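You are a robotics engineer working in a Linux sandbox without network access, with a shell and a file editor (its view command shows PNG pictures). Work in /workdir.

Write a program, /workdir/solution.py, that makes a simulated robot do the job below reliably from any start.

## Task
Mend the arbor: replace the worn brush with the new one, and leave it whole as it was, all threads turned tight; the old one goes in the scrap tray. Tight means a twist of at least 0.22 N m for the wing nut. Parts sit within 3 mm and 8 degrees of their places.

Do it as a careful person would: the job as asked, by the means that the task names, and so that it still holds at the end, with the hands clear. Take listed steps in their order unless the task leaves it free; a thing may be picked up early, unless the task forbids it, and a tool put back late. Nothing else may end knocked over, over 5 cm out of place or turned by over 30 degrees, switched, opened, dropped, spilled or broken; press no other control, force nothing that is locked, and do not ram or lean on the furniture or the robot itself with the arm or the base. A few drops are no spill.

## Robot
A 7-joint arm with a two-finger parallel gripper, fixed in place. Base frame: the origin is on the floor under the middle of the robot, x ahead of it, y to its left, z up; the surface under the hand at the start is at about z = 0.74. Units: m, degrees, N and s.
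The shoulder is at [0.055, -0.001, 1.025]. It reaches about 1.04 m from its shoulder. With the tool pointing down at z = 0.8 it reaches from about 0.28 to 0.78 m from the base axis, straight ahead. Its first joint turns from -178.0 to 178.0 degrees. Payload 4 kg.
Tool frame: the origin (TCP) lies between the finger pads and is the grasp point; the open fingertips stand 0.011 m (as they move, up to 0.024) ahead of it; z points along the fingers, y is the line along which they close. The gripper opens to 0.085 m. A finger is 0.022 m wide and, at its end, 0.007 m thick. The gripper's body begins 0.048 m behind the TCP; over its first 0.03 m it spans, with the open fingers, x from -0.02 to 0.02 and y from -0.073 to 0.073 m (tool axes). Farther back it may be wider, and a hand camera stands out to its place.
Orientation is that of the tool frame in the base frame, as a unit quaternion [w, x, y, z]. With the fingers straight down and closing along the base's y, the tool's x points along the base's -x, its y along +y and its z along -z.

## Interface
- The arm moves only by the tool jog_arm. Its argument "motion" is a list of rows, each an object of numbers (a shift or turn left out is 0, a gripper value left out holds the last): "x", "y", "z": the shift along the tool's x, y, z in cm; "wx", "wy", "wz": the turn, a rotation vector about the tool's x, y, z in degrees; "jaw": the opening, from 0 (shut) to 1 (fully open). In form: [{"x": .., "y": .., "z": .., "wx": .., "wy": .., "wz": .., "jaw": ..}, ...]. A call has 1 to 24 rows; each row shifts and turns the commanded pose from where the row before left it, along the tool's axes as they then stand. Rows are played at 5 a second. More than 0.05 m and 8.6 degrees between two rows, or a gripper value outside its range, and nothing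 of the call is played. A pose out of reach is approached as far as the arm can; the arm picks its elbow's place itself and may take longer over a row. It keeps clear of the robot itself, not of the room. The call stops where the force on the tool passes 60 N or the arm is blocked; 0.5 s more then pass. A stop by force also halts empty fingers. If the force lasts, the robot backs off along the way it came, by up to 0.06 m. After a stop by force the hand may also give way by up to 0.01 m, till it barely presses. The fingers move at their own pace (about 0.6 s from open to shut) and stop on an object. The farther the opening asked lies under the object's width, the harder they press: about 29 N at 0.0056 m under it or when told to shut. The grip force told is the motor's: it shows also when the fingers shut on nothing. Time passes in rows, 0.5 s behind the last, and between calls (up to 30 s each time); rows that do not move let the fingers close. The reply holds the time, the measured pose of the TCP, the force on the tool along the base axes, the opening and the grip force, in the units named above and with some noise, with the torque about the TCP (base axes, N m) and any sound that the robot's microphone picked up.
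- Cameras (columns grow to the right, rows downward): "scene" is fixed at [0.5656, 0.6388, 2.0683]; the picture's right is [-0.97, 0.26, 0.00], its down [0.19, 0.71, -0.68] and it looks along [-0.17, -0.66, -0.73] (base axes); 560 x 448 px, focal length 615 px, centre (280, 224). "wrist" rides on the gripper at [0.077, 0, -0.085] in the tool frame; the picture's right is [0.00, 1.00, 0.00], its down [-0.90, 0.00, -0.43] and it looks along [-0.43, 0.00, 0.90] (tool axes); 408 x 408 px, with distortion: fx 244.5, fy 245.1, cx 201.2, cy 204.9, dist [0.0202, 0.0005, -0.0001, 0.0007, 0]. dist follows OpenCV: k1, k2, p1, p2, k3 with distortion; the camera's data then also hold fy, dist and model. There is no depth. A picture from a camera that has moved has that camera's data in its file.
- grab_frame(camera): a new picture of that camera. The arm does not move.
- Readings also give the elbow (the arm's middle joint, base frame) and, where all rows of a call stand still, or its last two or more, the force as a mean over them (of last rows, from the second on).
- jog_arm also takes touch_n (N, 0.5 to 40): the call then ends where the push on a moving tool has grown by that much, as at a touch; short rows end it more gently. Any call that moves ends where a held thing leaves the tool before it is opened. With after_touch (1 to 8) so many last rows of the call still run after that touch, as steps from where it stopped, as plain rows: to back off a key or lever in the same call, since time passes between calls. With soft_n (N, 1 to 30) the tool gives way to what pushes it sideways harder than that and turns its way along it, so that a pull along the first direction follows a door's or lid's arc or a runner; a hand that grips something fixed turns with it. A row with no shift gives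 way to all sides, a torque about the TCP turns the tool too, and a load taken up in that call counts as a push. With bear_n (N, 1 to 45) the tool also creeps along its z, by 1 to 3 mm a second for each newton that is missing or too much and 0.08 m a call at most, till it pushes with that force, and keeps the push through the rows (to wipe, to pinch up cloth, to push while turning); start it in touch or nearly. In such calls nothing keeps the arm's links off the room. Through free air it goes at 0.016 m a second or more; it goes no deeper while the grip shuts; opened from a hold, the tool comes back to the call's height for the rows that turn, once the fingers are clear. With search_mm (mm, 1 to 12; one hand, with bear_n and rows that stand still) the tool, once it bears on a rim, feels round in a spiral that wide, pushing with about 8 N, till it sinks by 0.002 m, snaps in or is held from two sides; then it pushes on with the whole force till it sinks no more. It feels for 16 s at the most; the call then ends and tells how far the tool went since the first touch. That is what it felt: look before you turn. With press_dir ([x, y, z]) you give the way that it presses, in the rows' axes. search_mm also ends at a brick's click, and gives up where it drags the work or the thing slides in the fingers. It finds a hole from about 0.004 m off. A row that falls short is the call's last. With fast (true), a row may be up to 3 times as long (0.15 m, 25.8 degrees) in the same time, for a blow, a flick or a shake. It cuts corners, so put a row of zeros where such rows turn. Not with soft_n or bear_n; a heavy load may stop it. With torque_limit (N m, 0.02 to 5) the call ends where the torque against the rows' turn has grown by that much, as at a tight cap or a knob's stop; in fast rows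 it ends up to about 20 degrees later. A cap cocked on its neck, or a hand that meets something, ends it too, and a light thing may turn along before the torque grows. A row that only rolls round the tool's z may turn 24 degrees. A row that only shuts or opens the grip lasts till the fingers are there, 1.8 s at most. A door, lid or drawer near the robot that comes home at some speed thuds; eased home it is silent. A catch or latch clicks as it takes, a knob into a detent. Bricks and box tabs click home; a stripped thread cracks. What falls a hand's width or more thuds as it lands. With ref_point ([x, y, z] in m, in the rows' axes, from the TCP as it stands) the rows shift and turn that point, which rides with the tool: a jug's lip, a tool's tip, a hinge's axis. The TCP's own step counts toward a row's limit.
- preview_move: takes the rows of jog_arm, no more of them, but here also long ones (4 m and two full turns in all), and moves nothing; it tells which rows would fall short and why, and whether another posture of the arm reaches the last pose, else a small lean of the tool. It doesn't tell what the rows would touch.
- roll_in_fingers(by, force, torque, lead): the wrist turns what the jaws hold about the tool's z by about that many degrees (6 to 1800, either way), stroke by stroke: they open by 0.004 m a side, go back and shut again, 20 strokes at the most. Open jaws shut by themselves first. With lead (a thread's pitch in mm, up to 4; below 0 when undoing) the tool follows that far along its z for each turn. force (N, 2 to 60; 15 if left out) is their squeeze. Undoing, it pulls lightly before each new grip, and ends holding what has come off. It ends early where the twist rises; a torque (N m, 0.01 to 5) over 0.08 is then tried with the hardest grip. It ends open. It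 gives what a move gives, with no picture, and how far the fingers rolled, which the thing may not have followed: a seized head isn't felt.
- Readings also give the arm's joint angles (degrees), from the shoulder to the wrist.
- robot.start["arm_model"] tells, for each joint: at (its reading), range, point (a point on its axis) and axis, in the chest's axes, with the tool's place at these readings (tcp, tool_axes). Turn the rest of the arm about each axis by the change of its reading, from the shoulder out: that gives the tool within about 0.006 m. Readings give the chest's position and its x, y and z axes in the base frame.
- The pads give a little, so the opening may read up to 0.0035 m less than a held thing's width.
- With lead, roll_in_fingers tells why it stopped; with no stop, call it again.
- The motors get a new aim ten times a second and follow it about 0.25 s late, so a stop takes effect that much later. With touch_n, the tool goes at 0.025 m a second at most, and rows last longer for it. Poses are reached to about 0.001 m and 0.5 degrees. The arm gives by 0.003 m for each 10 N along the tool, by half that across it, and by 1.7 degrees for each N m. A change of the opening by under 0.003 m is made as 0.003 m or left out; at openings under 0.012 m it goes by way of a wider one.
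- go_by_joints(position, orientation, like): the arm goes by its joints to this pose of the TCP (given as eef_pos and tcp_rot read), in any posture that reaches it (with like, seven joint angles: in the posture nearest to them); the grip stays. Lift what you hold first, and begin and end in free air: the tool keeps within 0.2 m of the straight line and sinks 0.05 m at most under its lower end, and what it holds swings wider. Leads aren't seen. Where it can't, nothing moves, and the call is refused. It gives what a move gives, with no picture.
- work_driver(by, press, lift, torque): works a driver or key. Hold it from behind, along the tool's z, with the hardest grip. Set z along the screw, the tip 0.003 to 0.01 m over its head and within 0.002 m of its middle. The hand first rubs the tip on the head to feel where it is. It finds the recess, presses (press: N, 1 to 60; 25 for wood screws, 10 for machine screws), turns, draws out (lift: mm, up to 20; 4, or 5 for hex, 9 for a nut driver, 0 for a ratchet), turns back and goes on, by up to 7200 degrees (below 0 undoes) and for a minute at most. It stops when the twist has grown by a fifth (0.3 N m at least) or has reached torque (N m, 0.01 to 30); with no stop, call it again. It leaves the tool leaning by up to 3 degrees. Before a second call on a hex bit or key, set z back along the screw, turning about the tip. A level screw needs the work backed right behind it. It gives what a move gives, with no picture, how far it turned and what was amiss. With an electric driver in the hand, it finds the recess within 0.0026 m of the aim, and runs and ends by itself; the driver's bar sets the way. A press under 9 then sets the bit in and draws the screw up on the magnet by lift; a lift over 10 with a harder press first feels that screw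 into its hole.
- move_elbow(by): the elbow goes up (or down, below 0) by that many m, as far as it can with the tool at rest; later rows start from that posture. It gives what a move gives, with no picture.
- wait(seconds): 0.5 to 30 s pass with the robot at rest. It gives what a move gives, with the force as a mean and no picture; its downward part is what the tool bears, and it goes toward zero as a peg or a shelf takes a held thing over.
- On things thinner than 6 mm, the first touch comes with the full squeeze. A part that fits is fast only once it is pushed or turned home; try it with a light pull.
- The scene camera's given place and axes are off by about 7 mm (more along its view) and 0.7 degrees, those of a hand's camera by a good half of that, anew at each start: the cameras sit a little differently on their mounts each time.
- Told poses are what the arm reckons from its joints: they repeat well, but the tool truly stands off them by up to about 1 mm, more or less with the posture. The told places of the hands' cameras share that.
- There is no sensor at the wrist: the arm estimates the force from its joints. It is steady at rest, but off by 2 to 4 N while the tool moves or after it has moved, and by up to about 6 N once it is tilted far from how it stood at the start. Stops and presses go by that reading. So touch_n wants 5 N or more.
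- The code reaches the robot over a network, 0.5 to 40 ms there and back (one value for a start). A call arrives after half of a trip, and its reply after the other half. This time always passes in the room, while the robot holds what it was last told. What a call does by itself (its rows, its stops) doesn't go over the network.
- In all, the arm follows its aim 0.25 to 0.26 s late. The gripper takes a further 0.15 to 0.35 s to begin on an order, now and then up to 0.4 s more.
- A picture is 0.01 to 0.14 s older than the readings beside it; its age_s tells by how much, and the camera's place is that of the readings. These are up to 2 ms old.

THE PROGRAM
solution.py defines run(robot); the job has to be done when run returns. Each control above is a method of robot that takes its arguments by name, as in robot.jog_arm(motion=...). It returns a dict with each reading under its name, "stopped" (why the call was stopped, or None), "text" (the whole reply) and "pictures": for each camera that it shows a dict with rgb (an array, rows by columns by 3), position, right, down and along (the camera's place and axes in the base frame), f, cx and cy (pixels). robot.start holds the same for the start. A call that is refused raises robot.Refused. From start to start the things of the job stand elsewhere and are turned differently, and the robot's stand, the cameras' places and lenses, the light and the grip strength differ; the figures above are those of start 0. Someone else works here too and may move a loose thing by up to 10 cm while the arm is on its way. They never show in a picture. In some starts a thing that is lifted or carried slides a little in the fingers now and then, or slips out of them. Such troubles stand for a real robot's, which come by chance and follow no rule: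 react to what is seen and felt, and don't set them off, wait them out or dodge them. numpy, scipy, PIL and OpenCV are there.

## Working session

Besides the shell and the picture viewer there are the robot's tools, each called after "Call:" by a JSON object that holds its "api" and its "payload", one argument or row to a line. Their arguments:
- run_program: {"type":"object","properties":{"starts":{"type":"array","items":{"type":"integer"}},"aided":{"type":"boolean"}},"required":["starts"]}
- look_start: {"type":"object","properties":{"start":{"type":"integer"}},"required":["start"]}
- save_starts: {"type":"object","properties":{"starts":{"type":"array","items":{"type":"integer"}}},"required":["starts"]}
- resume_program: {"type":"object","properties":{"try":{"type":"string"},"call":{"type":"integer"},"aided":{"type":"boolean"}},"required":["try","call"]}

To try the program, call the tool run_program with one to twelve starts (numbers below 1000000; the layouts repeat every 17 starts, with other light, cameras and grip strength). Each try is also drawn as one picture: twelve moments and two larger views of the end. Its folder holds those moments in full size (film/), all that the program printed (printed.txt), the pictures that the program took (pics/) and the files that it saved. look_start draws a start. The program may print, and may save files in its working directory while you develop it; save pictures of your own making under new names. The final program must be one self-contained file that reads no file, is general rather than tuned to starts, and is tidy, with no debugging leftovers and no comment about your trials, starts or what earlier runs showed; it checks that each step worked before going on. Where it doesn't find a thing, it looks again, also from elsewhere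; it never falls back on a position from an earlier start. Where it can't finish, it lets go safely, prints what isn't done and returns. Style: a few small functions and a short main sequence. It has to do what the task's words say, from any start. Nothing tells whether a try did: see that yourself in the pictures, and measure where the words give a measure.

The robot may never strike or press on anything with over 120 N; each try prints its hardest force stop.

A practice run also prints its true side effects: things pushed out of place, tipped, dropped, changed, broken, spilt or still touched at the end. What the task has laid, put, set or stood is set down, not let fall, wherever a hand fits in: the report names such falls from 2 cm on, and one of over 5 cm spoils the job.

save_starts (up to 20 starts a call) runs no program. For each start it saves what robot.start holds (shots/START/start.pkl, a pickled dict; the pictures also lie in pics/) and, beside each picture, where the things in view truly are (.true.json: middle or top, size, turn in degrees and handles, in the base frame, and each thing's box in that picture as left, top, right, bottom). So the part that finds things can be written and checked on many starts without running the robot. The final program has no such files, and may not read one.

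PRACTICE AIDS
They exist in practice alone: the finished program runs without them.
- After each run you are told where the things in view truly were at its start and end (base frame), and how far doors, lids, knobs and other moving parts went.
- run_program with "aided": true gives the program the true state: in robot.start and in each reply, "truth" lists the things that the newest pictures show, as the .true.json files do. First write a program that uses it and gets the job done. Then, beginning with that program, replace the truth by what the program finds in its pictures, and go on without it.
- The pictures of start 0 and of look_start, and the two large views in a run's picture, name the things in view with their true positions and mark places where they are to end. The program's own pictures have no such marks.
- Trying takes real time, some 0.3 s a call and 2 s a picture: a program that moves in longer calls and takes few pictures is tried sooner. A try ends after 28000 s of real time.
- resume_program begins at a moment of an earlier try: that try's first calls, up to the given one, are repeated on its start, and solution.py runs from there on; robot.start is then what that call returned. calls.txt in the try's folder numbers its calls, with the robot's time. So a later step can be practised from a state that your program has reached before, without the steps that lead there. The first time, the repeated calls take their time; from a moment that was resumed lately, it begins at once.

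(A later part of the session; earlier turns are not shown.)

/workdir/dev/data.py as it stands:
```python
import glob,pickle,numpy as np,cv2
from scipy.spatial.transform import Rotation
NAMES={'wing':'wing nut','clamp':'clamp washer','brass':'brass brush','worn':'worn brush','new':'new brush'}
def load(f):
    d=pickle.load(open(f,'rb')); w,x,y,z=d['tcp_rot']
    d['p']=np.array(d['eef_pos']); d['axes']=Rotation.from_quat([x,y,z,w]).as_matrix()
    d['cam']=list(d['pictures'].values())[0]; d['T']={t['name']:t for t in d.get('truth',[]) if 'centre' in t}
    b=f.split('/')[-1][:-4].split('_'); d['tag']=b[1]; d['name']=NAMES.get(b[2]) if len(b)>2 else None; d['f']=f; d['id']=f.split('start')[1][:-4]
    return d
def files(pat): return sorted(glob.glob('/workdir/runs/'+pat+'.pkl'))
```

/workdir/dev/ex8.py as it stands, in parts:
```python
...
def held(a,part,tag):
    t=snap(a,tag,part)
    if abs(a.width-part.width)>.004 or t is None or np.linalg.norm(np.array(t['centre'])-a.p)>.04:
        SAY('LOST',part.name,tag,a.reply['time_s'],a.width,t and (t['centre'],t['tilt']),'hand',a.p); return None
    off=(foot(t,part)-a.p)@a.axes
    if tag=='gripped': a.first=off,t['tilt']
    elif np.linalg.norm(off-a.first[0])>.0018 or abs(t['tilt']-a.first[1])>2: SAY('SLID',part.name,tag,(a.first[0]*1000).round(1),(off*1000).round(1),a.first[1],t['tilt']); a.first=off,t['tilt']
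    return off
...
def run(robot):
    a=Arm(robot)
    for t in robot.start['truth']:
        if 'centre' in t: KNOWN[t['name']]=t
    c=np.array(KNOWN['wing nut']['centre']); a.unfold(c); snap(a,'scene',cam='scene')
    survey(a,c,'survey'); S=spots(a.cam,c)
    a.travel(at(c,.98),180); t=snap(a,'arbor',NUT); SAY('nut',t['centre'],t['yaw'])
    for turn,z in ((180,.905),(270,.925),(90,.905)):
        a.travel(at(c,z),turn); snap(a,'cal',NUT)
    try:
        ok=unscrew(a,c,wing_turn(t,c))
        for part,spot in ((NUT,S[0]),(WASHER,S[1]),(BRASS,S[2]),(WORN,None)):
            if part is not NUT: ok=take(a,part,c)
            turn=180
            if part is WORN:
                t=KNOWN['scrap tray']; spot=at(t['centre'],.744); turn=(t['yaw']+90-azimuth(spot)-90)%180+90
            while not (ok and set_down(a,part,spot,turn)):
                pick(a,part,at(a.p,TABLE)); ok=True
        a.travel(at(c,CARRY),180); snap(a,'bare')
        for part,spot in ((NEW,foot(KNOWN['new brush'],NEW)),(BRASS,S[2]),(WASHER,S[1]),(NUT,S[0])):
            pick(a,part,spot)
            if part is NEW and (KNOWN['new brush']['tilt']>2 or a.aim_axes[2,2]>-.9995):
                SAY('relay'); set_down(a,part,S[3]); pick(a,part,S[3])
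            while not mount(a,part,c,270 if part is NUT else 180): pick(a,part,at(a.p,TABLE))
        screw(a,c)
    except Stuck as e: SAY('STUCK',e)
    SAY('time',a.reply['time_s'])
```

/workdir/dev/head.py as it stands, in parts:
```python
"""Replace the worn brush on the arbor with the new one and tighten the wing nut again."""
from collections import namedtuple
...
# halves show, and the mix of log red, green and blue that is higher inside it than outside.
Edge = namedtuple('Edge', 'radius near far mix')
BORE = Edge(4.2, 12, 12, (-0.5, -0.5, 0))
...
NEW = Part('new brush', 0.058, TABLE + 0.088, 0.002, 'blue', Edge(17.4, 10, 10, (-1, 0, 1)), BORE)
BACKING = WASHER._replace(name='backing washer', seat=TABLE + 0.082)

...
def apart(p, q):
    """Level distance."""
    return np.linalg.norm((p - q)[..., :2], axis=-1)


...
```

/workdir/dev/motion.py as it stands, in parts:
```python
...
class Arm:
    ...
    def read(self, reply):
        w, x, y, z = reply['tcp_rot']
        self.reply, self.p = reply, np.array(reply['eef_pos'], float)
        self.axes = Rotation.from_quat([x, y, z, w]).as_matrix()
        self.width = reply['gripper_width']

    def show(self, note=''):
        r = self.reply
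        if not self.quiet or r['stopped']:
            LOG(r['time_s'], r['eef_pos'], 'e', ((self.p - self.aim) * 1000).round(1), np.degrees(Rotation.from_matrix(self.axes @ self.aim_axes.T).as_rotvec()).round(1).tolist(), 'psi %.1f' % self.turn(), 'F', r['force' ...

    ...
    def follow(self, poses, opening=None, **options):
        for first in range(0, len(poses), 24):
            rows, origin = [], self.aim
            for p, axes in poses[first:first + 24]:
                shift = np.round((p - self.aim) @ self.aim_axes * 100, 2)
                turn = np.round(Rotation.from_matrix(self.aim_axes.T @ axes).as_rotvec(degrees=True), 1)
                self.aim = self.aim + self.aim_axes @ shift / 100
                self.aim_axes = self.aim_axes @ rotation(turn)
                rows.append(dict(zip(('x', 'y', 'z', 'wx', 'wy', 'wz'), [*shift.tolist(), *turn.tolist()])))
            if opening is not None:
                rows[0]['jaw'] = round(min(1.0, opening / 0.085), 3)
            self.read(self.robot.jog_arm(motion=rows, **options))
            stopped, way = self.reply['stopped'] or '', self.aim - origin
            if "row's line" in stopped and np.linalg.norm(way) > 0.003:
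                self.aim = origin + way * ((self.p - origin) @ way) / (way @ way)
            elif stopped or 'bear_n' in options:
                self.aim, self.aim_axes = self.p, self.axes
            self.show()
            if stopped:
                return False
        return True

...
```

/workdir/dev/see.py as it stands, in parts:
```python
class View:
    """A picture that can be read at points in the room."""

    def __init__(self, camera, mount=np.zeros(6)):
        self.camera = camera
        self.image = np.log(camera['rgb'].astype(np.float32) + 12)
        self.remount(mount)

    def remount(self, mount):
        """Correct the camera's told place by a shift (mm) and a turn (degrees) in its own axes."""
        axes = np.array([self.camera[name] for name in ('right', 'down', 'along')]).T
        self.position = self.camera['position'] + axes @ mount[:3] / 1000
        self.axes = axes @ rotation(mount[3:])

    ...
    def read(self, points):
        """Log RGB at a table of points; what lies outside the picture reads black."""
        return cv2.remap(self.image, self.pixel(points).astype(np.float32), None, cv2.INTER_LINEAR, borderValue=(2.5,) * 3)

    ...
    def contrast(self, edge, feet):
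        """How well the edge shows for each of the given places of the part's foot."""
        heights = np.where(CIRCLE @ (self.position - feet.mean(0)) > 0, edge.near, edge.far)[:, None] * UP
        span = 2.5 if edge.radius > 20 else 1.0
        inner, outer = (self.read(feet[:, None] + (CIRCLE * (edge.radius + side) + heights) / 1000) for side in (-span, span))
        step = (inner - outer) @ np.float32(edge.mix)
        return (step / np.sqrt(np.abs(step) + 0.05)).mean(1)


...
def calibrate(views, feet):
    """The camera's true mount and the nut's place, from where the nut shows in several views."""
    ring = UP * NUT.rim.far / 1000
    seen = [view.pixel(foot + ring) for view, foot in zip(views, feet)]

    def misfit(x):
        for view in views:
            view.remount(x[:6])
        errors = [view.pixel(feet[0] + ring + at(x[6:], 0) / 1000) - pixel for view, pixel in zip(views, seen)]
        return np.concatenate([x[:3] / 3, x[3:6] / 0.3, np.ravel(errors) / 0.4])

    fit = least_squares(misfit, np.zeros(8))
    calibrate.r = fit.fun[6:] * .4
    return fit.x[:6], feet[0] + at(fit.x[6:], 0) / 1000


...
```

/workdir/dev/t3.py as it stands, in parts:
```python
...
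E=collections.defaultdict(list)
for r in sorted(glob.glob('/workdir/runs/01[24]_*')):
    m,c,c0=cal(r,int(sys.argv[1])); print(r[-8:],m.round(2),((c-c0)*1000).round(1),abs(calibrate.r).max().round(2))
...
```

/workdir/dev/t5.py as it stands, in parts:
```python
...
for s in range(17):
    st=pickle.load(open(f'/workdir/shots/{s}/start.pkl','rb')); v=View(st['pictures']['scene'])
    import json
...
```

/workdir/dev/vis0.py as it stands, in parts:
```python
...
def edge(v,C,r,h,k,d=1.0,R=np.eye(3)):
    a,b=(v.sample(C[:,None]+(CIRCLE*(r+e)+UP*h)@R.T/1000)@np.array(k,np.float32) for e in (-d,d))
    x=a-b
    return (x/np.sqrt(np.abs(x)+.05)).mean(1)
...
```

View /workdir/m.png

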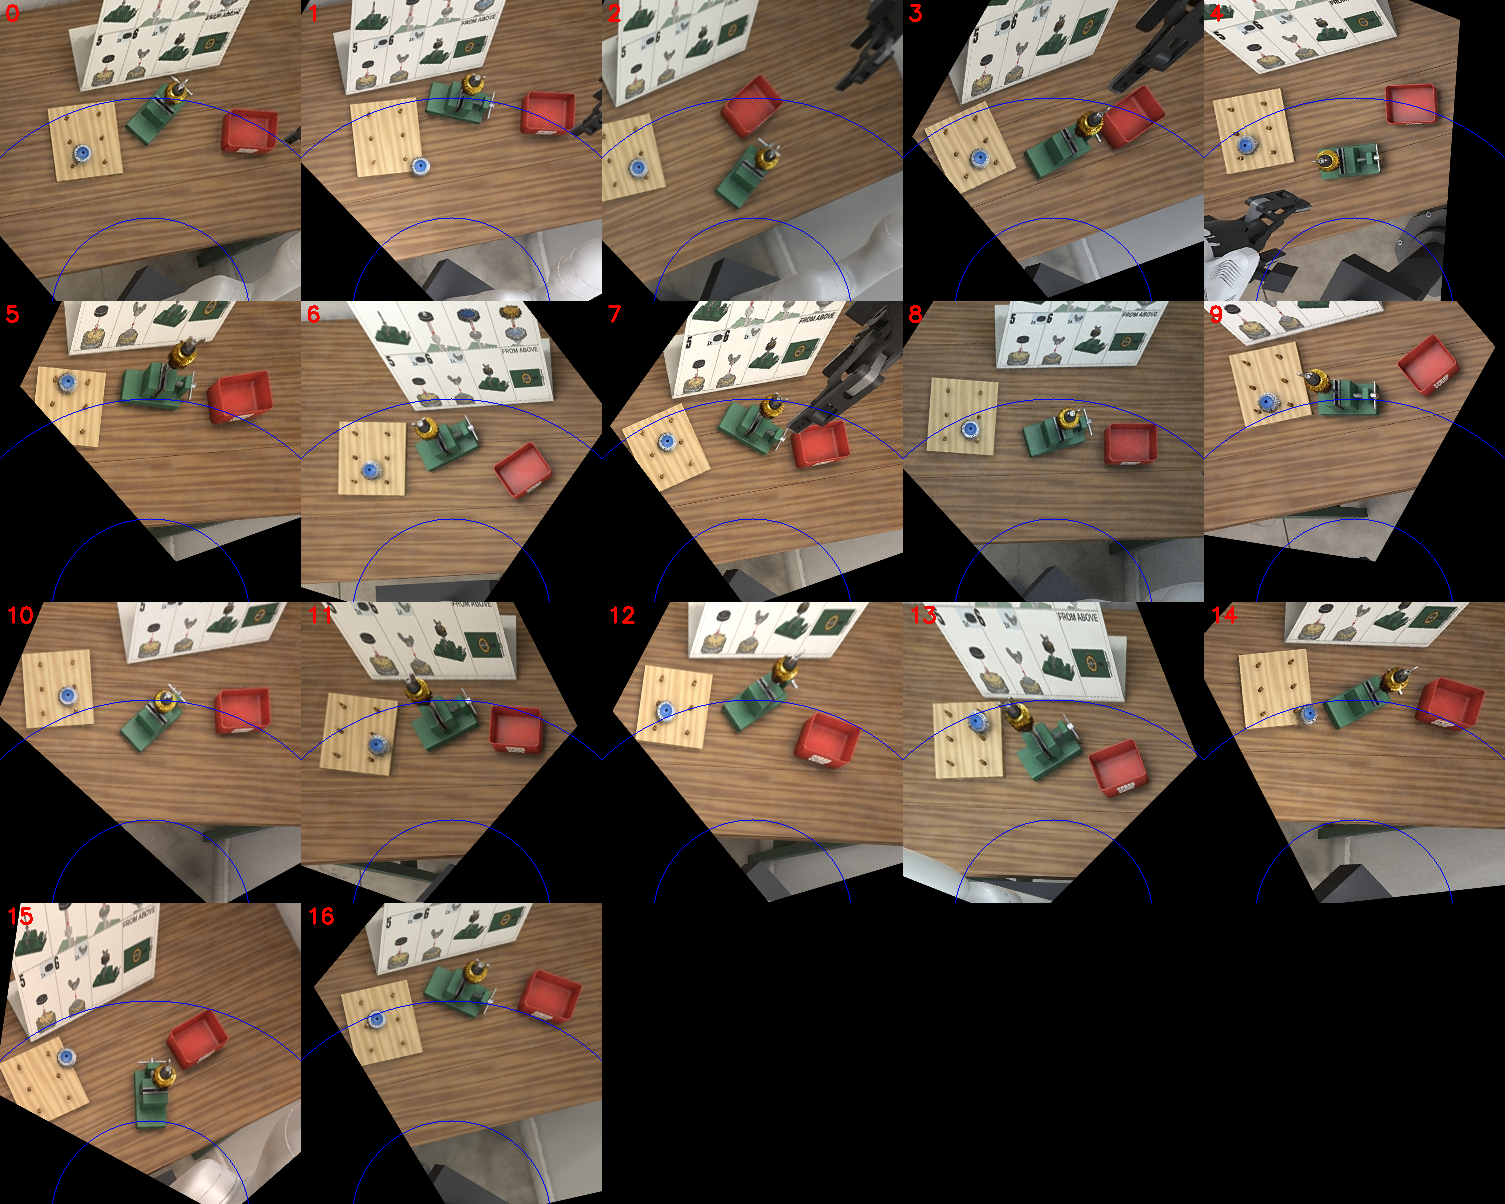

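```bash
cd /workdir; grep -h "rest" runs/01[24]*/log.txt | awk '{printf "%.4f/%.3f ", $2,$3} END{print ""}'; grep -h -B3 "SNAP.*seated wing" runs/014_start3/log.txt | cut -c1-220; grep -h -A12 "SNAP.*stuck" runs/014_start3/log.txt | head -8 | cut -c1-220
cat > dev/core.py <<'E'
"""Replace the worn brush on the arbor with the new one and tighten the wing nut again."""
from collections import namedtuple

import cv2
import numpy as np
from scipy.optimize import least_squares
from scipy.spatial.transform import Rotation

TABLE = 0.74
BOARD = TABLE + 0.009    # top of the board that the new brush lies on
JAWS = TABLE + 0.075     # what is higher than this is on the arbor
TIP = TABLE + 0.128      # upper end of the arbor
LEAD_IN = TIP - 0.003    # foot of the nut where its thread begins to take
CARRY = TABLE + 0.185    # at this height of the hand a held part clears the arbor
PITCH = 0.00125
SHOULDER = np.array([0.055, 0.0, 1.025])
UP = np.array([0.0, 0.0, 1.0])
CIRCLE = np.array([[np.cos(a), np.sin(a), 0.0] for a in np.linspace(0, 2 * np.pi, 32, endpoint=False)])

# Colours as log(red / green), log(blue / green).
COLOURS = dict(grey=(0.0, 0.02), green=(-0.25, -0.15), wood=(0.21, -0.26), gold=(0.18, -0.8),
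               rust=(0.5, -0.42), red=(0.68, -0.06), blue=(-0.32, 0.39))

# A round edge, in mm: its radius, the heights over the part's foot at which its near and far
# halves show, and the mix of log red, green and blue that is higher inside it than outside.
Edge = namedtuple('Edge', 'radius near far mix')
BORE = Edge(4.2, 12, 12, (-0.5, -0.5, 0))

# width: between the jaws; seat: height of its foot on the arbor; depth: of its foot under the TCP when held.
Part = namedtuple('Part', 'name width seat depth colour rim bore')
NUT = Part('wing nut', 0.015, TABLE + 0.118, 0.0262, 'grey',
           Edge(6.5, 10.5, 10.5, (0, 0, 1)), Edge(4.2, 10.5, 10.5, (0, 0, -1)))
WASHER = Part('clamp washer', 0.032, TABLE + 0.112, 0.0249, 'grey', Edge(16, 0, 6, (-1, 0, 0)), None)
BRASS = Part('brass brush', 0.058, TABLE + 0.1, 0.0218, 'gold', Edge(28, 6, 8, (0, 1, -1)), BORE)
WORN = Part('worn brush', 0.058, TABLE + 0.088, 0.0213, 'rust', Edge(17.4, 10, 10, (1, 0, 0)), BORE)
NEW = Part('new brush', 0.058, TABLE + 0.088, 0.0213, 'blue', Edge(17.4, 10, 10, (-1, 0, 1)), BORE)
BACKING = WASHER._replace(name='backing washer', seat=TABLE + 0.082)


class Failed(Exception):
    """A step did not work."""


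def at(p, z):
    return np.array([p[0], p[1], z])


def rotation(degrees):
    return Rotation.from_rotvec(degrees, degrees=True).as_matrix()


def azimuth(p):
    return np.degrees(np.arctan2(p[1] - SHOULDER[1], p[0] - SHOULDER[0]))


def polar(angle, radius, z):
    return at(SHOULDER + rotation(UP * angle)[:, 0] * radius, z)


def apart(p, q):
    """Level distance."""
    return np.linalg.norm((p - q)[..., :2], axis=-1)


def grid(middle, reach, step):
    line = np.arange(-round(reach / step), round(reach / step) + 1) * step
    return middle + np.stack([*np.meshgrid(line, line), np.zeros((len(line), len(line)))], -1)


# Seeing

class View:
    """A picture that can be read at points in the room."""

    def __init__(self, camera, mount=np.zeros(6)):
        self.camera = camera
        self.image = np.log(camera['rgb'].astype(np.float32) + 12)
        self.remount(mount)

    def remount(self, mount):
        """Correct the camera's told place by a shift (mm) and a turn (degrees) in its own axes."""
        axes = np.array([self.camera[name] for name in ('right', 'down', 'along')]).T
        self.position = self.camera['position'] + axes @ mount[:3] / 1000
        self.axes = axes @ rotation(mount[3:])

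    def pixel(self, points):
        camera, local = self.camera, (points - self.position) @ self.axes
        depth = np.maximum(local[..., 2], 0.01)
        x, y = local[..., 0] / depth, local[..., 1] / depth
        k1, k2, p1, p2, k3 = camera.get('dist', np.zeros(5))
        r = np.minimum(x * x + y * y, 2)
        gain = 1 + r * (k1 + r * (k2 + r * k3))
        u = x * gain + 2 * p1 * x * y + p2 * (r + 2 * x * x)
        v = y * gain + 2 * p2 * x * y + p1 * (r + 2 * y * y)
        return np.stack([camera['cx'] + camera['f'] * u, camera['cy'] + camera.get('fy', camera['f']) * v], -1)

    def slope(self, foot):
        """The line of sight to a part, per unit of height."""
        way = self.position - foot - UP * 0.01
        return way / way[2]

    def read(self, points):
        """Log RGB at a table of points; what lies outside the picture reads black."""
        pixels = self.pixel(points).astype(np.float32)
        return cv2.remap(self.image, pixels, None, cv2.INTER_LINEAR, borderValue=(2.5, 2.5, 2.5))

    def contrast(self, edge, feet):
        """How well the edge shows for each of the given places of the part's foot."""
        heights = np.where(CIRCLE @ (self.position - feet.mean(0)) > 0, edge.near, edge.far)[:, None] * UP
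        span = 2.5 if edge.radius > 20 else 1.0
        inner, outer = (self.read(feet[:, None] + (CIRCLE * (edge.radius + side) + heights) / 1000)
                        for side in (-span, span))
        step = (inner - outer) @ np.float32(edge.mix)
        return (step / np.sqrt(np.abs(step) + 0.05)).mean(1)


def coloured(pixels, colour):
    chroma = pixels[..., None, ::2] - pixels[..., None, 1:2]
    nearest = ((chroma - np.float32(list(COLOURS.values()))) ** 2).sum(-1).argmin(-1)
    return nearest == list(COLOURS).index(colour)


def ring_mean(image, radius):
    """The mean round each cell of the image, at a radius given in cells."""
    ring = np.maximum(1 - np.abs(apart(grid(0, radius + 1, 1), 0) - radius), 0)
    return cv2.filter2D(np.float32(image), -1, ring / ring.sum())


def fit(view, part, guess, reach):
    """The score and the place of the likeliest foot of the part within reach of the guess, at its height."""
    rim, cell = part.rim, 1.5
    feet = grid(guess, reach + rim.radius / 800, cell / 1000)
    pixels = view.read(feet + UP * rim.far / 1000)
    shade = pixels @ np.float32(rim.mix)
    step = ring_mean(shade, rim.radius * 0.85 / cell) - ring_mean(shade, rim.radius * 1.2 / cell)
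    face = ring_mean(coloured(pixels, part.colour), min(12, rim.radius * 0.85) / cell)
    likely = (face > 0.5) & (apart(feet, guess) < reach)
    if not likely.any():
        return 0.0, guess
    feet = feet[likely][np.argsort(-step[likely])[:2000]]
    bore_hidden = part.bore is None or part is not NUT and JAWS < guess[2] < TIP
    edges = [rim] if bore_hidden else [rim, part.bore]
    for fine in 0.0004, 0.0001, None:
        scores = np.array([view.contrast(edge, feet) for edge in edges])
        best = scores.sum(0).argmax()
        if fine:
            feet = grid(feet[best], 4 * fine, fine).reshape(-1, 3)
    return scores[:, best].min(), feet[best]


def locate(view, part, guess, reach):
    """The foot of the part, if it shows near the guess."""
    score, foot = fit(view, part, guess, reach)
    return foot if score > 0.3 else None


def search(view, part, guess):
    """The foot of the part, if it shows near the guess or else anywhere under the camera."""
    score, foot = fit(view, part, guess, 0.02)
    if score < 0.4:
        heights = TABLE, BOARD, TABLE + 0.03, TABLE + 0.06, part.seat, TIP - 0.012
        fits = [fit(view, part, at(view.position, z), 0.8 * (view.position[2] - z)) for z in heights]
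        score, foot = max(fits, key=lambda found: found[0])
    return foot if score >= 0.4 else None


def calibrate(views, feet):
    """The camera's true mount and the nut's place, from where the nut shows in several views."""
    ring = UP * NUT.rim.far / 1000
    seen = [view.pixel(foot + ring) for view, foot in zip(views, feet)]

    def misfit(x):
        for view in views:
            view.remount(x[:6])
        errors = [view.pixel(feet[0] + ring + at(x[6:], 0) / 1000) - pixel for view, pixel in zip(views, seen)]
        return np.concatenate([x[:3] / 3, x[3:6] / 0.3, np.ravel(errors) / 0.4])

    x = least_squares(misfit, np.zeros(8), loss='soft_l1').x
    return x[:6], feet[0] + at(x[6:], 0) / 1000


def patch(view, colour, z):
    """Middle, sides and direction of the long side of the largest patch of a colour that is in reach."""
    points = grid(at(SHOULDER, z), 0.9, 0.003)
    pixels = view.read(points)
    mask = coloured(pixels, colour) & (pixels.max(-1) > 3.8) & (np.abs(apart(points, SHOULDER) - 0.56) < 0.32)
    mask = cv2.medianBlur(np.uint8(mask), 5)
    _, labels = cv2.connectedComponents(cv2.dilate(mask, np.ones((5, 5), np.uint8)))
    sizes = np.bincount(labels[mask > 0], minlength=1)
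    if sizes.max() < 300:
        return None
    inside = points[(labels == sizes.argmax()) & (mask > 0)]
    middle, sides, angle = cv2.minAreaRect(np.float32(inside[:, :2] * 1000))
    return at(np.array(middle) / 1000, z), np.sort(sides) / 1000, angle + 90 * (sides[0] < sides[1])


def wing_turn(view, foot):
    """The turn of the hand at which the fingers close on the nut's hub, between its wings."""
    turns = np.arange(90, 270, 2)
    axes = np.array([rotation(UP * (azimuth(foot) + turn)) for turn in turns])
    ridge, left, right = (
        view.read(foot + np.array([axes @ [r, side, 0.0195] for r in (-0.0155, -0.0135, 0.0135, 0.0155)]))[..., 2]
        for side in (0, -0.004, 0.004))
    return turns[(ridge - (left + right) / 2).sum(0).argmax()]


def bare_wood(view, points):
    """Where flat wood with nothing on it shows, and how light it is there."""
    pixels = cv2.GaussianBlur(view.read(points), (0, 0), 0.6)
    light = np.ascontiguousarray(pixels[..., 1])
    return coloured(pixels, 'wood') & (np.abs(light - cv2.medianBlur(light, 5)) < 0.2), light


def free_turn(view, foot, tried=()):
    """The turn of the hand that leaves the fingers and the hand's body most room round a place."""
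    points = grid(foot, 0.12, 0.003)
    taken = ~bare_wood(view, points)[0] & (apart(points, foot) > 0.032)

    def cost(turn):
        axes = hand_axes(foot, turn)
        ahead, side = (points - foot) @ axes[:, 0], np.abs((points - foot) @ axes[:, 1])
        fingers = (np.abs(ahead) < 0.018) & (side > 0.022) & (side < 0.052)
        body = (np.abs(ahead) < 0.035) & (side < 0.08) | (ahead > 0) & (side < 0.04)
        return (10 * taken[fingers].mean() + taken[body].mean() + abs(axes[2, 1]) + abs(turn - 180) / 1000
                + sum(abs(turn - other) < 25 for other in tried))

    return min(range(90, 271, 10), key=cost)


def free_spots(view, arbor):
    """Places on the bare table, each with a turn of the hand, to lay a part on; the best comes first."""
    points = grid(at(arbor, TABLE), 0.4, 0.004)
    bare, light = bare_wood(view, points)
    bare &= light < np.median(light[bare]) + 0.35
    room = cv2.distanceTransform(np.uint8(bare), cv2.DIST_L2, 5) * 0.004
    usable = (room > 0.05) & (apart(points, arbor) > 0.15) & (np.abs(apart(points, SHOULDER) - 0.49) < 0.17)
    cost, spots = apart(points, arbor) - 3 * np.minimum(room, 0.075), []
    while usable.any() and len(spots) < 3:
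        spot = points[usable][cost[usable].argmin()]
        spots.append((spot, free_turn(view, spot)))
        usable &= apart(points, spot) > 0.09
    return spots


# Moving

def hand_axes(p, turn, lean=0.0):
    """The hand pointing down at p, leaning as far as its reach needs; at turn 180 the camera is on the far side."""
    heading = rotation(UP * azimuth(p))
    down = rotation(UP * turn) @ np.diag([-1.0, 1.0, -1.0])
    for angle in np.arange(lean, 45, 0.5):
        axes = heading @ rotation([0, -angle, 0]) @ down
        if np.linalg.norm(p - 0.31 * axes[:, 2] - SHOULDER) < 0.724:
            break
    return axes


class Arm:
    """Moves in the base frame: p and axes are measured, aim and aim_axes are commanded."""

    def __init__(self, robot):
        self.robot, self.mount = robot, np.zeros(6)
        self.read(robot.start)
        self.aim, self.aim_axes = self.p, self.axes

    def read(self, reply):
        self.p = np.array(reply['eef_pos'], float)
        self.axes = Rotation.from_quat(np.roll(reply['tcp_rot'], -1)).as_matrix()
        self.width, self.twist = reply['gripper_width'], reply['wrist_torque'][2]

    def turn(self):
        y = self.aim_axes[:, 1]
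        return (np.degrees(np.arctan2(-y[0], y[1])) - azimuth(self.aim)) % 360

    def lag(self):
        """How far a twist about the upright holds the hand back, in degrees."""
        return Rotation.from_matrix(self.axes @ self.aim_axes.T).as_rotvec(degrees=True)[2]

    def follow(self, poses, opening=None, **guards):
        """Go through the poses; False where a guard ended the move."""
        for first in range(0, len(poses), 24):
            rows, origin = [], self.aim
            for p, axes in poses[first:first + 24]:
                shift = np.round((p - self.aim) @ self.aim_axes * 100, 2)
                turn = np.round(Rotation.from_matrix(self.aim_axes.T @ axes).as_rotvec(degrees=True), 1)
                self.aim, self.aim_axes = self.aim + self.aim_axes @ shift / 100, self.aim_axes @ rotation(turn)
                rows.append(dict(zip(('x', 'y', 'z', 'wx', 'wy', 'wz'), shift.tolist() + turn.tolist())))
            if opening is not None:
                rows[0]['jaw'] = round(opening / 0.085, 3)
            reply = self.robot.jog_arm(motion=rows, **guards)
            self.read(reply)
            stopped, way = reply['stopped'] or '', self.aim - origin
            if "row's line" in stopped and np.linalg.norm(way) > 0.003:
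                self.aim = origin + way * ((self.p - origin) @ way) / (way @ way)
            elif stopped or 'bear_n' in guards:
                self.aim, self.aim_axes = self.p, self.axes
            if stopped and not guards:
                raise Failed(f'the arm was {stopped}')
            if stopped:
                return False
        return True

    def grip(self, opening):
        self.follow([(self.aim, self.aim_axes)], opening)

    def shift(self, p, step=0.03, **guards):
        count = int(np.linalg.norm(p - self.aim) / step) + 1
        return self.follow([(q, self.aim_axes) for q in np.linspace(self.aim, p, count + 1)[1:]], **guards)

    def lower(self, z, step=0.002):
        """Go down gently; False where the hand touched something on the way."""
        return self.shift(at(self.aim, z), step, touch_n=7)

    def rise(self, z=CARRY):
        if self.aim[2] < z - 0.002:
            self.shift(at(self.aim, z))

    def roll(self, angle, axis, pitch=0.0, **guards):
        """Turn anticlockwise about the upright through axis, following a thread of that pitch."""
        poses = []
        for part in np.linspace(0, angle, int(abs(angle) / 12.01) + 2)[1:]:
            turn = rotation(UP * part)
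            poses.append((axis + turn @ (self.aim - axis) + UP * pitch * part / 360, turn @ self.aim_axes))
        return self.follow(poses, **guards)

    def travel(self, p, turn=180, lean=0.0, opening=None, step=0.03, **guards):
        spin = turn - self.turn() + azimuth(p) - azimuth(self.aim)
        tilt = Rotation.from_matrix(hand_axes(p, turn, lean) @ (rotation(UP * spin) @ self.aim_axes).T)
        tilt = tilt.as_rotvec(degrees=True)
        count = int(max(np.linalg.norm(p - self.aim) / step, (abs(spin) + np.linalg.norm(tilt)) / 8)) + 1
        poses = [(self.aim + (p - self.aim) * s, rotation(tilt * s) @ rotation(UP * spin * s) @ self.aim_axes)
                 for s in np.linspace(0, 1, count + 1)[1:]]
        return self.follow(poses, opening, **guards)

    def unfold(self, angle):
        """Take up a posture with the elbow up and room to roll the wrist both ways."""
        self.grip(0.085)
        self.rise(TABLE + 0.38)
        p = polar(angle, 0.4, TABLE + 0.41)
        axes = hand_axes(p, 180)
        orientation = np.roll(Rotation.from_matrix(axes).as_quat(), 1).tolist()
        like = [float(angle), 15, 0, 75, 0, 90, 0]
        self.read(self.robot.go_by_joints(position=p.tolist(), orientation=orientation, like=like))
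        self.aim, self.aim_axes = p, axes

    def look(self):
        return View(self.robot.grab_frame(camera='wrist')['pictures']['wrist'], self.mount)

    def surveys(self, place):
        """Pictures from high over the place, then from over its left and its right."""
        self.rise()
        for swing in 0, 25, -25, 50, -50:
            radius = np.clip(apart(place, SHOULDER) - 0.13, 0.4, 0.55)
            self.travel(polar(azimuth(place) + swing, radius, TABLE + 0.34), lean=25)
            yield self.look()

    def views(self, place):
        """A picture from right over the place, then the surveys."""
        self.rise()
        self.travel(polar(azimuth(place), max(apart(place, SHOULDER) - 0.05, 0.3), CARRY + 0.03))
        yield self.look()
        yield from self.surveys(place)


# The job

def opening(part):
    """Wide enough to pass the part; round the nut, wide enough to roll past its wings."""
    return 0.053 if part is NUT else part.width + 0.013


def find_arbor(arm):
    """Find the vise, then the nut on it, and calibrate the hand's camera on the nut."""
    vise = patch(View(arm.robot.start['pictures']['scene']), 'green', TABLE + 0.03)
    place = vise[0] if vise else polar(azimuth(arm.p) / 2, 0.55, TABLE)
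    arm.unfold(azimuth(place))
    for survey in arm.surveys(place):
        vise = patch(survey, 'green', TABLE + 0.03)
        foot = vise and locate(survey, WASHER, at(vise[0], WASHER.seat), 0.06)
        if foot is None:
            continue
        views, feet = [], []
        for height, turn in (0.12, 180), (0.06, 270), (0.024, 225), (0.024, 135), (0.06, 90):
            arm.travel(at(feet[0] if feet else foot, NUT.seat + height), turn)
            views.append(arm.look())
            feet.append(locate(views[-1], NUT, at(foot, NUT.seat), 0.02))
            if feet[-1] is None:
                break
        else:
            arm.mount, arbor = calibrate(views, feet)
            return arbor
        arm.rise()
    raise Failed('the arbor is not in sight')


class Bench:
    """What is known of the things on the table, and the steps that are done with them."""

    def __init__(self, arm):
        self.arm, self.load, self.spots = arm, None, []
        self.arbor = self.tray = None
        self.places, self.tried = {}, []

    def explore(self):
        self.arbor = find_arbor(self.arm)
        self.places = {part: at(self.arbor, part.seat) for part in (BACKING, WORN, BRASS, WASHER, NUT)}
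        self.places[NEW] = at(self.arbor, BOARD)

    def on_arbor(self, foot):
        return foot[2] > JAWS and apart(foot, self.arbor) < 0.004

    def sight(self, part):
        """A picture from over the part, and the part's foot in it. Follows the vise if that has been moved."""
        before = self.places[part]
        for _ in range(4):
            last = self.places[part]
            for view in self.arm.views(last):
                foot = search(view, part, last)
                if foot is not None:
                    break
            else:
                break
            self.places[part] = foot
            if apart(foot, last) < 0.03:
                if self.on_arbor(before) and foot[2] == before[2] and not self.on_arbor(foot):
                    self.arbor = foot
                return view, foot
        raise Failed(f'the {part.name} is not in sight')

    def approach(self, part):
        """Bring the open hand close over the part and return its foot, measured in two pictures."""
        arm = self.arm
        far, rough = self.sight(part)
        turn = wing_turn(far, rough) if part is NUT else 180 if rough[2] > JAWS else free_turn(far, rough, self.tried)
        arm.travel(at(rough, CARRY), turn, opening=opening(part))
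        if not arm.travel(rough + UP * 0.07, turn, step=0.005, touch_n=10):
            self.tried.append(turn)
            raise Failed(f'something is in the way over the {part.name}')
        near = arm.look()
        foot = locate(near, part, rough, 0.012)
        if foot is None:
            raise Failed(f'the {part.name} has moved')
        parallax = near.slope(foot) - far.slope(rough)
        z = foot[2] + (rough - foot) @ parallax / (parallax @ parallax)
        floor = min(TABLE, BOARD, part.seat, key=lambda floor: abs(floor - z))
        if abs(floor - z) < (0.003 if z > JAWS else 0.006):
            z = floor
        foot = foot + near.slope(foot) * (z - foot[2])
        self.places[part] = at(self.arbor if self.on_arbor(foot) else foot, z)
        return self.places[part]

    def straddle(self, part, foot):
        """Lower the open fingers round the part."""
        arm = self.arm
        p = foot - arm.aim_axes[:, 2] * part.depth + UP * 0.03 * abs(arm.aim_axes[2, 1])
        arm.shift(p + UP * 0.025)
        if not arm.lower(p[2]) or arm.p[2] > p[2] + 0.0015:
            self.tried.append(arm.turn())
            raise Failed(f'a finger met something beside the {part.name}')
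        seen = locate(arm.look(), part, foot, 0.008)
        if seen is None or apart(seen, foot) > 0.004:
            raise Failed(f'the {part.name} has moved')

    def check_hold(self, part):
        if abs(self.arm.width - part.width) > 0.004:
            raise Failed(f'the {part.name} is not in the fingers')

    def squeeze(self, part):
        self.arm.grip(0)
        self.check_hold(part)

    def pick(self, part, foot):
        arm = self.arm
        self.straddle(part, foot)
        self.tried.append(arm.turn())
        self.squeeze(part)
        if part is NUT and self.on_arbor(foot):
            self.unscrew()
        if not arm.shift(arm.aim + UP * 0.045, 0.005, touch_n=20):
            raise Failed(f'the {part.name} did not come along')
        self.load, self.tried = part, []
        arm.rise()
        self.check_hold(part)

    def release(self, part, foot, tolerance):
        """Let go of the part and see that it stays where it was put."""
        arm = self.arm
        self.check_hold(part)
        self.load, self.places[part] = None, foot
        arm.grip(opening(part))
        arm.rise(foot[2] + 0.07)
        seen = locate(arm.look(), part, foot, 0.015)
        if seen is None or apart(seen, foot) > tolerance:
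            raise Failed(f'the {part.name} is not where it was put')

    def set_down(self, part, spot, turn):
        arm, z = self.arm, spot[2] + part.depth
        arm.rise()
        arm.travel(at(spot, CARRY), turn)
        arm.travel(at(spot, z + 0.04), turn)
        arm.lower(z + 0.008, 0.005) and arm.lower(z - 0.008)
        if arm.p[2] > z + 0.007:
            raise Failed(f'something is in the way under the {part.name}')
        self.release(part, spot, 0.012)

    def put_aside(self, part):
        self.spots.append(self.spots.pop(0))
        self.set_down(part, *self.spots[-1])

    def put_in_tray(self, part):
        """Find the tray afresh and lay the part in its middle, the fingers along its long side."""
        for view in self.arm.views(self.tray):
            tray = patch(view, 'red', TABLE + 0.03)
            if tray and np.abs(tray[1] - [0.102, 0.132]).max() < 0.015:
                self.tray = at(tray[0], TABLE + 0.004)
                return self.set_down(part, self.tray, (tray[2] - azimuth(self.tray)) % 180 + 90)
        raise Failed('the scrap tray is not in sight')

    def put_on_arbor(self, part):
        """Slide the part down to its seat; the nut is given its first half turn."""
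        arm = self.arm
        self.sight({NEW: BACKING, BRASS: NEW, WASHER: BRASS, NUT: WASHER}[part])
        seat = at(self.arbor, LEAD_IN if part is NUT else part.seat)
        arm.travel(at(seat, TIP + part.depth + 0.015))
        expected = arm.p + arm.axes[:, 2] * part.depth
        foot = locate(arm.look(), part, expected, 0.008)
        offset = ((expected if foot is None else foot) - arm.p) @ arm.axes
        if part is NUT:
            arm.roll(90, arm.aim)
        p, slack = seat - arm.aim_axes @ offset, 0.002 if part is NUT else 0.004
        arm.shift(p + UP * (TIP + 0.004 - seat[2]))
        arm.lower(p[2] - 0.006)
        self.check_hold(part)
        if arm.p[2] > p[2] + slack:
            arm.follow([(arm.aim, arm.aim_axes)] * 2, bear_n=8, search_mm=4)
            arm.lower(p[2] - 0.006)
        if not -0.004 < arm.p[2] - p[2] < slack:
            raise Failed(f'the {part.name} did not go on the arbor')
        if part is NUT:
            self.load, self.places[NUT] = None, seat
            arm.roll(-180, self.arbor, PITCH)
        self.release(part, seat, 0.002)

    def unscrew(self):
        """Undo the gripped nut by half turns until it follows a light pull."""
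        arm = self.arm
        for _ in range(20):
            arm.roll(270 - arm.turn(), self.arbor, PITCH)
            if arm.aim[2] - NUT.depth > LEAD_IN - 0.0022:
                z, p = arm.p[2], arm.aim
                arm.shift(p + UP * 0.003)
                if arm.p[2] > z + 0.0017:
                    return
                arm.shift(p)
            arm.grip(opening(NUT))
            arm.roll(-180, self.arbor)
            self.squeeze(NUT)
        raise Failed('the wing nut does not come off')

    def screw(self):
        """Turn the nut down by half turns until the wrist's twist and its lag both show it tight."""
        arm, free = self.arm, [0.0]
        foot = self.approach(NUT)
        if not self.on_arbor(foot):
            raise Failed('the wing nut is not on the arbor')
        self.straddle(NUT, at(foot, min(foot[2], LEAD_IN)))
        for _ in range(20):
            self.squeeze(NUT)
            pitch = PITCH if arm.aim[2] - NUT.depth > NUT.seat else 0.0
            if arm.roll(90 - arm.turn(), self.arbor, pitch, torque_limit=0.45):
                free.append(arm.twist)
            else:
                while arm.turn() > 80:
                    arm.roll(-4, self.arbor)
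                    if arm.twist - np.median(free) > 0.6 and arm.lag() > 1.1:
                        return self.release(NUT, at(self.arbor, NUT.seat), 0.0015)
            arm.grip(opening(NUT))
            arm.roll(180, self.arbor)
        raise Failed('the wing nut does not get tight')

    def let_go(self):
        """Empty the hand safely and raise it."""
        arm, part = self.arm, self.load
        if part and abs(arm.width - part.width) < 0.004:
            self.put_aside(part)
        elif part:
            self.load, self.places[part] = None, at(arm.p, TABLE)
        if arm.width < 0.065:
            arm.grip(max(arm.width + 0.013, opening(NUT)))
        arm.rise()

    def survey(self):
        """Look for free places on the table and for the tray."""
        for view in self.arm.surveys(self.arbor):
            tray = patch(view, 'red', TABLE + 0.03)
            self.spots, self.tray = free_spots(view, self.arbor), tray[0] if tray else self.tray
            if self.spots and self.tray is not None:
                return
        raise Failed('the scrap tray or a free place on the table is not in sight')

    def transfer(self, part, put, arrived):
        """Pick the part up and put it; after a mishap, look for it and try again unless it has arrived."""
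        self.survey()
        for attempts_left in reversed(range(8)):
            try:
                self.let_go()
                foot = self.approach(part)
                if not arrived(foot):
                    self.pick(part, foot)
                    put(part)
                return
            except Failed as mishap:
                print(f'{mishap}; {attempts_left} attempts left')
        raise Failed(f'the {part.name} could not be moved')

    def lay_aside(self, part):
        self.transfer(part, self.put_aside, lambda foot: foot[2] == TABLE and apart(foot, SHOULDER) < 0.68)

    def scrap(self, part):
        self.transfer(part, self.put_in_tray, lambda foot: foot[2] <= BOARD and apart(foot, self.tray) < 0.05)

    def mount(self, part):
        self.transfer(part, self.put_on_arbor,
                      lambda foot: self.on_arbor(foot) and (part is NUT or foot[2] == part.seat))

    def fasten(self, nut):
        """Put the nut on and tighten it; where that fails, take it off and begin again."""
        for attempts_left in reversed(range(3)):
            self.mount(nut)
            try:
                return self.screw()
            except Failed as mishap:
                print(f'{mishap}; {attempts_left} attempts left')
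                self.let_go()
        raise Failed('the wing nut could not be tightened')


def run(robot):
    bench = Bench(Arm(robot))
    # The new brush may lie askew on its board, so it is first laid flat on the table.
    steps = [(bench.lay_aside, NEW), (bench.lay_aside, NUT), (bench.lay_aside, WASHER), (bench.lay_aside, BRASS),
             (bench.scrap, WORN), (bench.mount, NEW), (bench.mount, BRASS), (bench.mount, WASHER), (bench.fasten, NUT)]
    try:
        bench.explore()
        while steps:
            step, part = steps[0]
            step(part)
            steps.pop(0)
        print('The new brush is on the arbor, the wing nut is tight and the worn brush is in the scrap tray.')
    except (Failed, robot.Refused) as reason:
        print(f'Stopped: {reason}. Not done:', ', '.join(f'{step.__name__} {part.name}' for step, part in steps))
    try:
        bench.let_go()
        bench.arm.rise(TABLE + 0.3)
    except Failed as reason:
        print(f'The hand is not clear: {reason}.')
E
cat > dev/lib.py <<'E'
exec(open('/workdir/dev/core.py').read())
from data import *
PARTS={p.name:p for p in (NUT,WASHER,BRASS,WORN,NEW)}
HALF={'wing nut':.0103,'clamp washer':.003}
def foot(t): return np.array(t['centre'])-UP*HALF.get(t['name'],.006)
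def cal(r,first=2):
    ds=[load(f) for f in sorted(glob.glob(r+'/f00[%d-5]*'%first))]; c0=at(ds[-1]['T']['wing nut']['centre'],NUT.seat)
    vs=[View(d['cam']) for d in ds]; m,c=calibrate(vs,[locate(v,NUT,c0,.014) for v in vs]); return m,c,c0
def truth(s):
    import json
    return {t['name']:t for f in glob.glob(f'/workdir/shots/{s}/pics/*.true.json') for t in (lambda j: j if isinstance(j,list) else j['things'])(json.load(open(f))) if 'centre' in t}
E
cd dev; cat > t6.py <<'E'
from lib import *
import os,time
for s in sorted(map(int,os.listdir('/workdir/shots'))):
    st=pickle.load(open(f'/workdir/shots/{s}/start.pkl','rb')); v=View(st['pictures']['scene']); T=truth(s); t=time.time()
    g=patch(v,'green',TABLE+.03)
    print(s,g and ('%.3f'%apart(g[0],np.array(T['wing nut']['centre'])),g[1].round(3).tolist()),'%.2f'%(time.time()-t),end=' | ')
print()
for r in sorted(glob.glob('/workdir/runs/01[24]_*')):
    m,c,c0=cal(r); d=load(glob.glob(r+'/f001*')[0]); v=View(d['cam']); g=patch(v,'green',TABLE+.03); w=fit(v,WASHER,at(g[0],WASHER.seat),.06)
    v=View(d['cam'],m); tr=patch(v,'red',TABLE+.03); T=d['T']['scrap tray']
    print(r[-8:],'vise %.3f'%apart(g[0],c0),'washer %.2f %.4f'%(w[0],apart(w[1],c0)),'tray',((tr[0]-T['centre'])*1000).round(0)[:2],tr[1].round(3),round((tr[2]-T['yaw'])%180),'spots',[(s[:2].round(2).tolist(),t) for s,t in free_spots(v,c)])
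E
python3 t6.py
```

```text
0.8509/0.828 0.8401/0.840 0.8516/0.852 0.8656/0.865 0.8517/0.828 0.8518/0.840 0.8516/0.852 0.8655/0.865 0.8281/0.828 0.8517/0.840 0.8522/0.852 0.8658/0.865 0.8281/0.828 0.8402/0.840 0.8519/0.852 0.8676/0.865 0.8525/0.828 0.8517/0.840 0.8522/0.852 0.8654/0.865 0.8683/0.828 0.8404/0.840 0.8521/0.852 0.8647/0.865 0.8280/0.828 0.8514/0.840 0.8516/0.852 0.8650/0.865 
334.4 [0.2601, -0.4447, 0.897] e [-0.3 -0.3  0.4] [0.0, -0.0, -0.0] psi 269.9 F [0.5, -2.2, 1.4] Tz -0.21 w 0.0157 39.0 el 1.38 81.7   
336.2 [0.2603, -0.4446, 0.891] e [-0.1 -0.2  0. ] [0.0, -0.0, -0.0] psi 269.9 F [0.5, -1.5, 2.5] Tz -0.14 w 0.0157 39.2 el 1.37 81.6 stopped in row 5: the force on the tool changed by as much as was aske  
   rest 0.8654010377989639 0.865
   SNAP 73 seated wing nut ([0.26, -0.445, 0.876], 16.0, 0, 'inhand', [-0.4, 0.2, 15.0])
   SNAP 44 stuck new brush ([0.26, -0.444, 0.858], 76.0, 1, 'inhand', [-0.5, -0.2, 14.4])
264.6 [0.26, -0.4448, 0.8481] e [0. 0. 0.] [0.0, 0.0, 0.0] psi 180.3 F [0.0, -0.6, 0.7] Tz 0.0 w 0.0576 38.1 el 1.36 2.5 stopped in row 2: it sank and bears again, or is held from two sides;   
>> SEARCH new brush 0.8525 stopped in row 2: it sank and bears again, or is held from two sides; the commanded pose is now the measured one
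265.5 [0.26, -0.4448, 0.8481] e [-0.   0.   3.2] [0.0, 0.0, 0.0] psi 180.3 F [-0.5, 1.0, 5.9] Tz 0.0 w 0.0576 38.2 el 1.36 2.4   
   SNAP 45 seated new brush ([0.26, -0.445, 0.834], 76.0, 1, 'inhand', [0.2, 0.1, 14.1])
267.1 [0.26, -0.4447, 0.8481] e [-0.   0.1  3.2] [0.0, 0.0, 0.0] psi 180.3 F [0.2, -0.1, 0.0] Tz 0.02 w 0.0717 0.0 el 1.36 2.5   
268.3 [0.2607, -0.4453, 0.9258] e [ 0.7 -0.3  0.8] [-0.1, 0.1, -0.0] psi 180.3 F [-0.6, -1.2, -0.5] Tz 0.01 w 0.0717 0.1 el 1.39 2.4   
   SNAP 46 mounted new brush ([0.26, -0.445, 0.834], 76.0, 0, 'inhand', [-0.8, 0.5, 91.8])
0 ('0.027', [0.088, 0.174]) 0.19 | 1 ('0.008', [0.108, 0.18]) 0.12 | 2 ('0.043', [0.09, 0.177]) 0.13 | 3 ('0.016', [0.09, 0.184]) 0.13 | 4 ('0.007', [0.09, 0.167]) 0.12 | 5 ('0.008', [0.127, 0.197]) 0.12 | 6 ('0.009', [0.108, 0.166]) 0.12 | 7 ('0.044', [0.113, 0.172]) 0.12 | 8 ('0.017', [0.095, 0.191]) 0.12 | 9 ('0.008', [0.102, 0.175]) 0.12 | 10 ('0.002', [0.087, 0.192]) 0.12 | 11 ('0.003', [0.13, 0.17]) 0.12 | 12 ('0.010', [0.092, 0.199]) 0.15 | 13 ('0.004', [0.138, 0.167]) 0.12 | 14 ('0.026', [0.089, 0.18]) 0.12 | 15 ('0.011', [0.094, 0.189]) 0.13 | 16 ('0.008', [0.112, 0.178]) 0.11 | 17 ('0.025', [0.118, 0.166]) 0.12 | 18 ('0.006', [0.097, 0.175]) 0.12 | 19 ('0.034', [0.093, 0.212]) 0.12 | 20 ('0.025', [0.09, 0.186]) 0.11 | 21 ('0.028', [0.098, 0.193]) 0.14 | 22 ('0.017', [0.116, 0.207]) 0.13 | 23 ('0.031', [0.088, 0.173]) 0.12 | 24 ('0.012', [0.09, 0.166]) 0.11 | 25 ('0.018', [0.093, 0.198]) 0.12 | 26 ('0.022', [0.09, 0.164]) 0.11 | 27 ('0.034', [0.087, 0.177]) 0.12 | 28 ('0.010', [0.09, 0.184]) 0.11 | 29 ('0.036', [0.088, 0.174]) 0.12 | 30 ('0.016', [0.089, 0.193]) 0.12 | 31 ('0.025', [0.088, 0.172]) 0.12 | 32 ('0.006', [0.102, 0.192]) 0.12 | 33 ('0.004', [0.135, 0.17]) 0.12 | 39 ('0.013', [0.122, 0.184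]) 0.12 | 56 ('0.034', [0.112, 0.207]) 0.12 | 73 ('0.015', [0.107, 0.183]) 0.12 | 
2_start1 vise 0.004 washer 0.46 0.0085 tray [ 4. -0.] [0.115 0.152] 0 spots [([0.29, -0.43], 130), ([0.23, -0.51], 180), ([0.29, -0.34], 180)]
_start12 vise 0.010 washer 0.52 0.0050 tray [ 3. -1.] [0.112 0.148] 1 spots [([0.41, -0.32], 140), ([0.49, -0.27], 190), ([0.43, -0.54], 210)]
_start14 vise 0.008 washer 0.57 0.0067 tray [1. 2.] [0.117 0.15 ] 0 spots [([0.43, -0.32], 140), ([0.38, -0.46], 180), ([0.51, -0.27], 240)]
_start16 vise 0.003 washer 0.49 0.0062 tray [3. 1.] [0.119 0.152] 0 spots [([0.3, -0.47], 230), ([0.23, -0.57], 190), ([0.33, -0.38], 180)]
4_start3 vise 0.003 washer 0.63 0.0030 tray [ 2. -1.] [0.113 0.155] 180 spots [([0.36, -0.56], 140), ([0.15, -0.35], 170), ([0.11, -0.45], 140)]
4_start5 vise 0.007 washer 0.54 0.0038 tray [-1.  6.] [0.113 0.15 ] 180 spots [([0.59, -0.11], 160), ([0.59, 0.02], 210), ([0.53, -0.04], 180)]
4_start7 vise 0.005 washer 0.59 0.0057 tray [ 2. -2.] [0.112 0.151] 0 spots [([0.28, -0.39], 230), ([0.34, -0.32], 180), ([0.2, -0.43], 110)]
```

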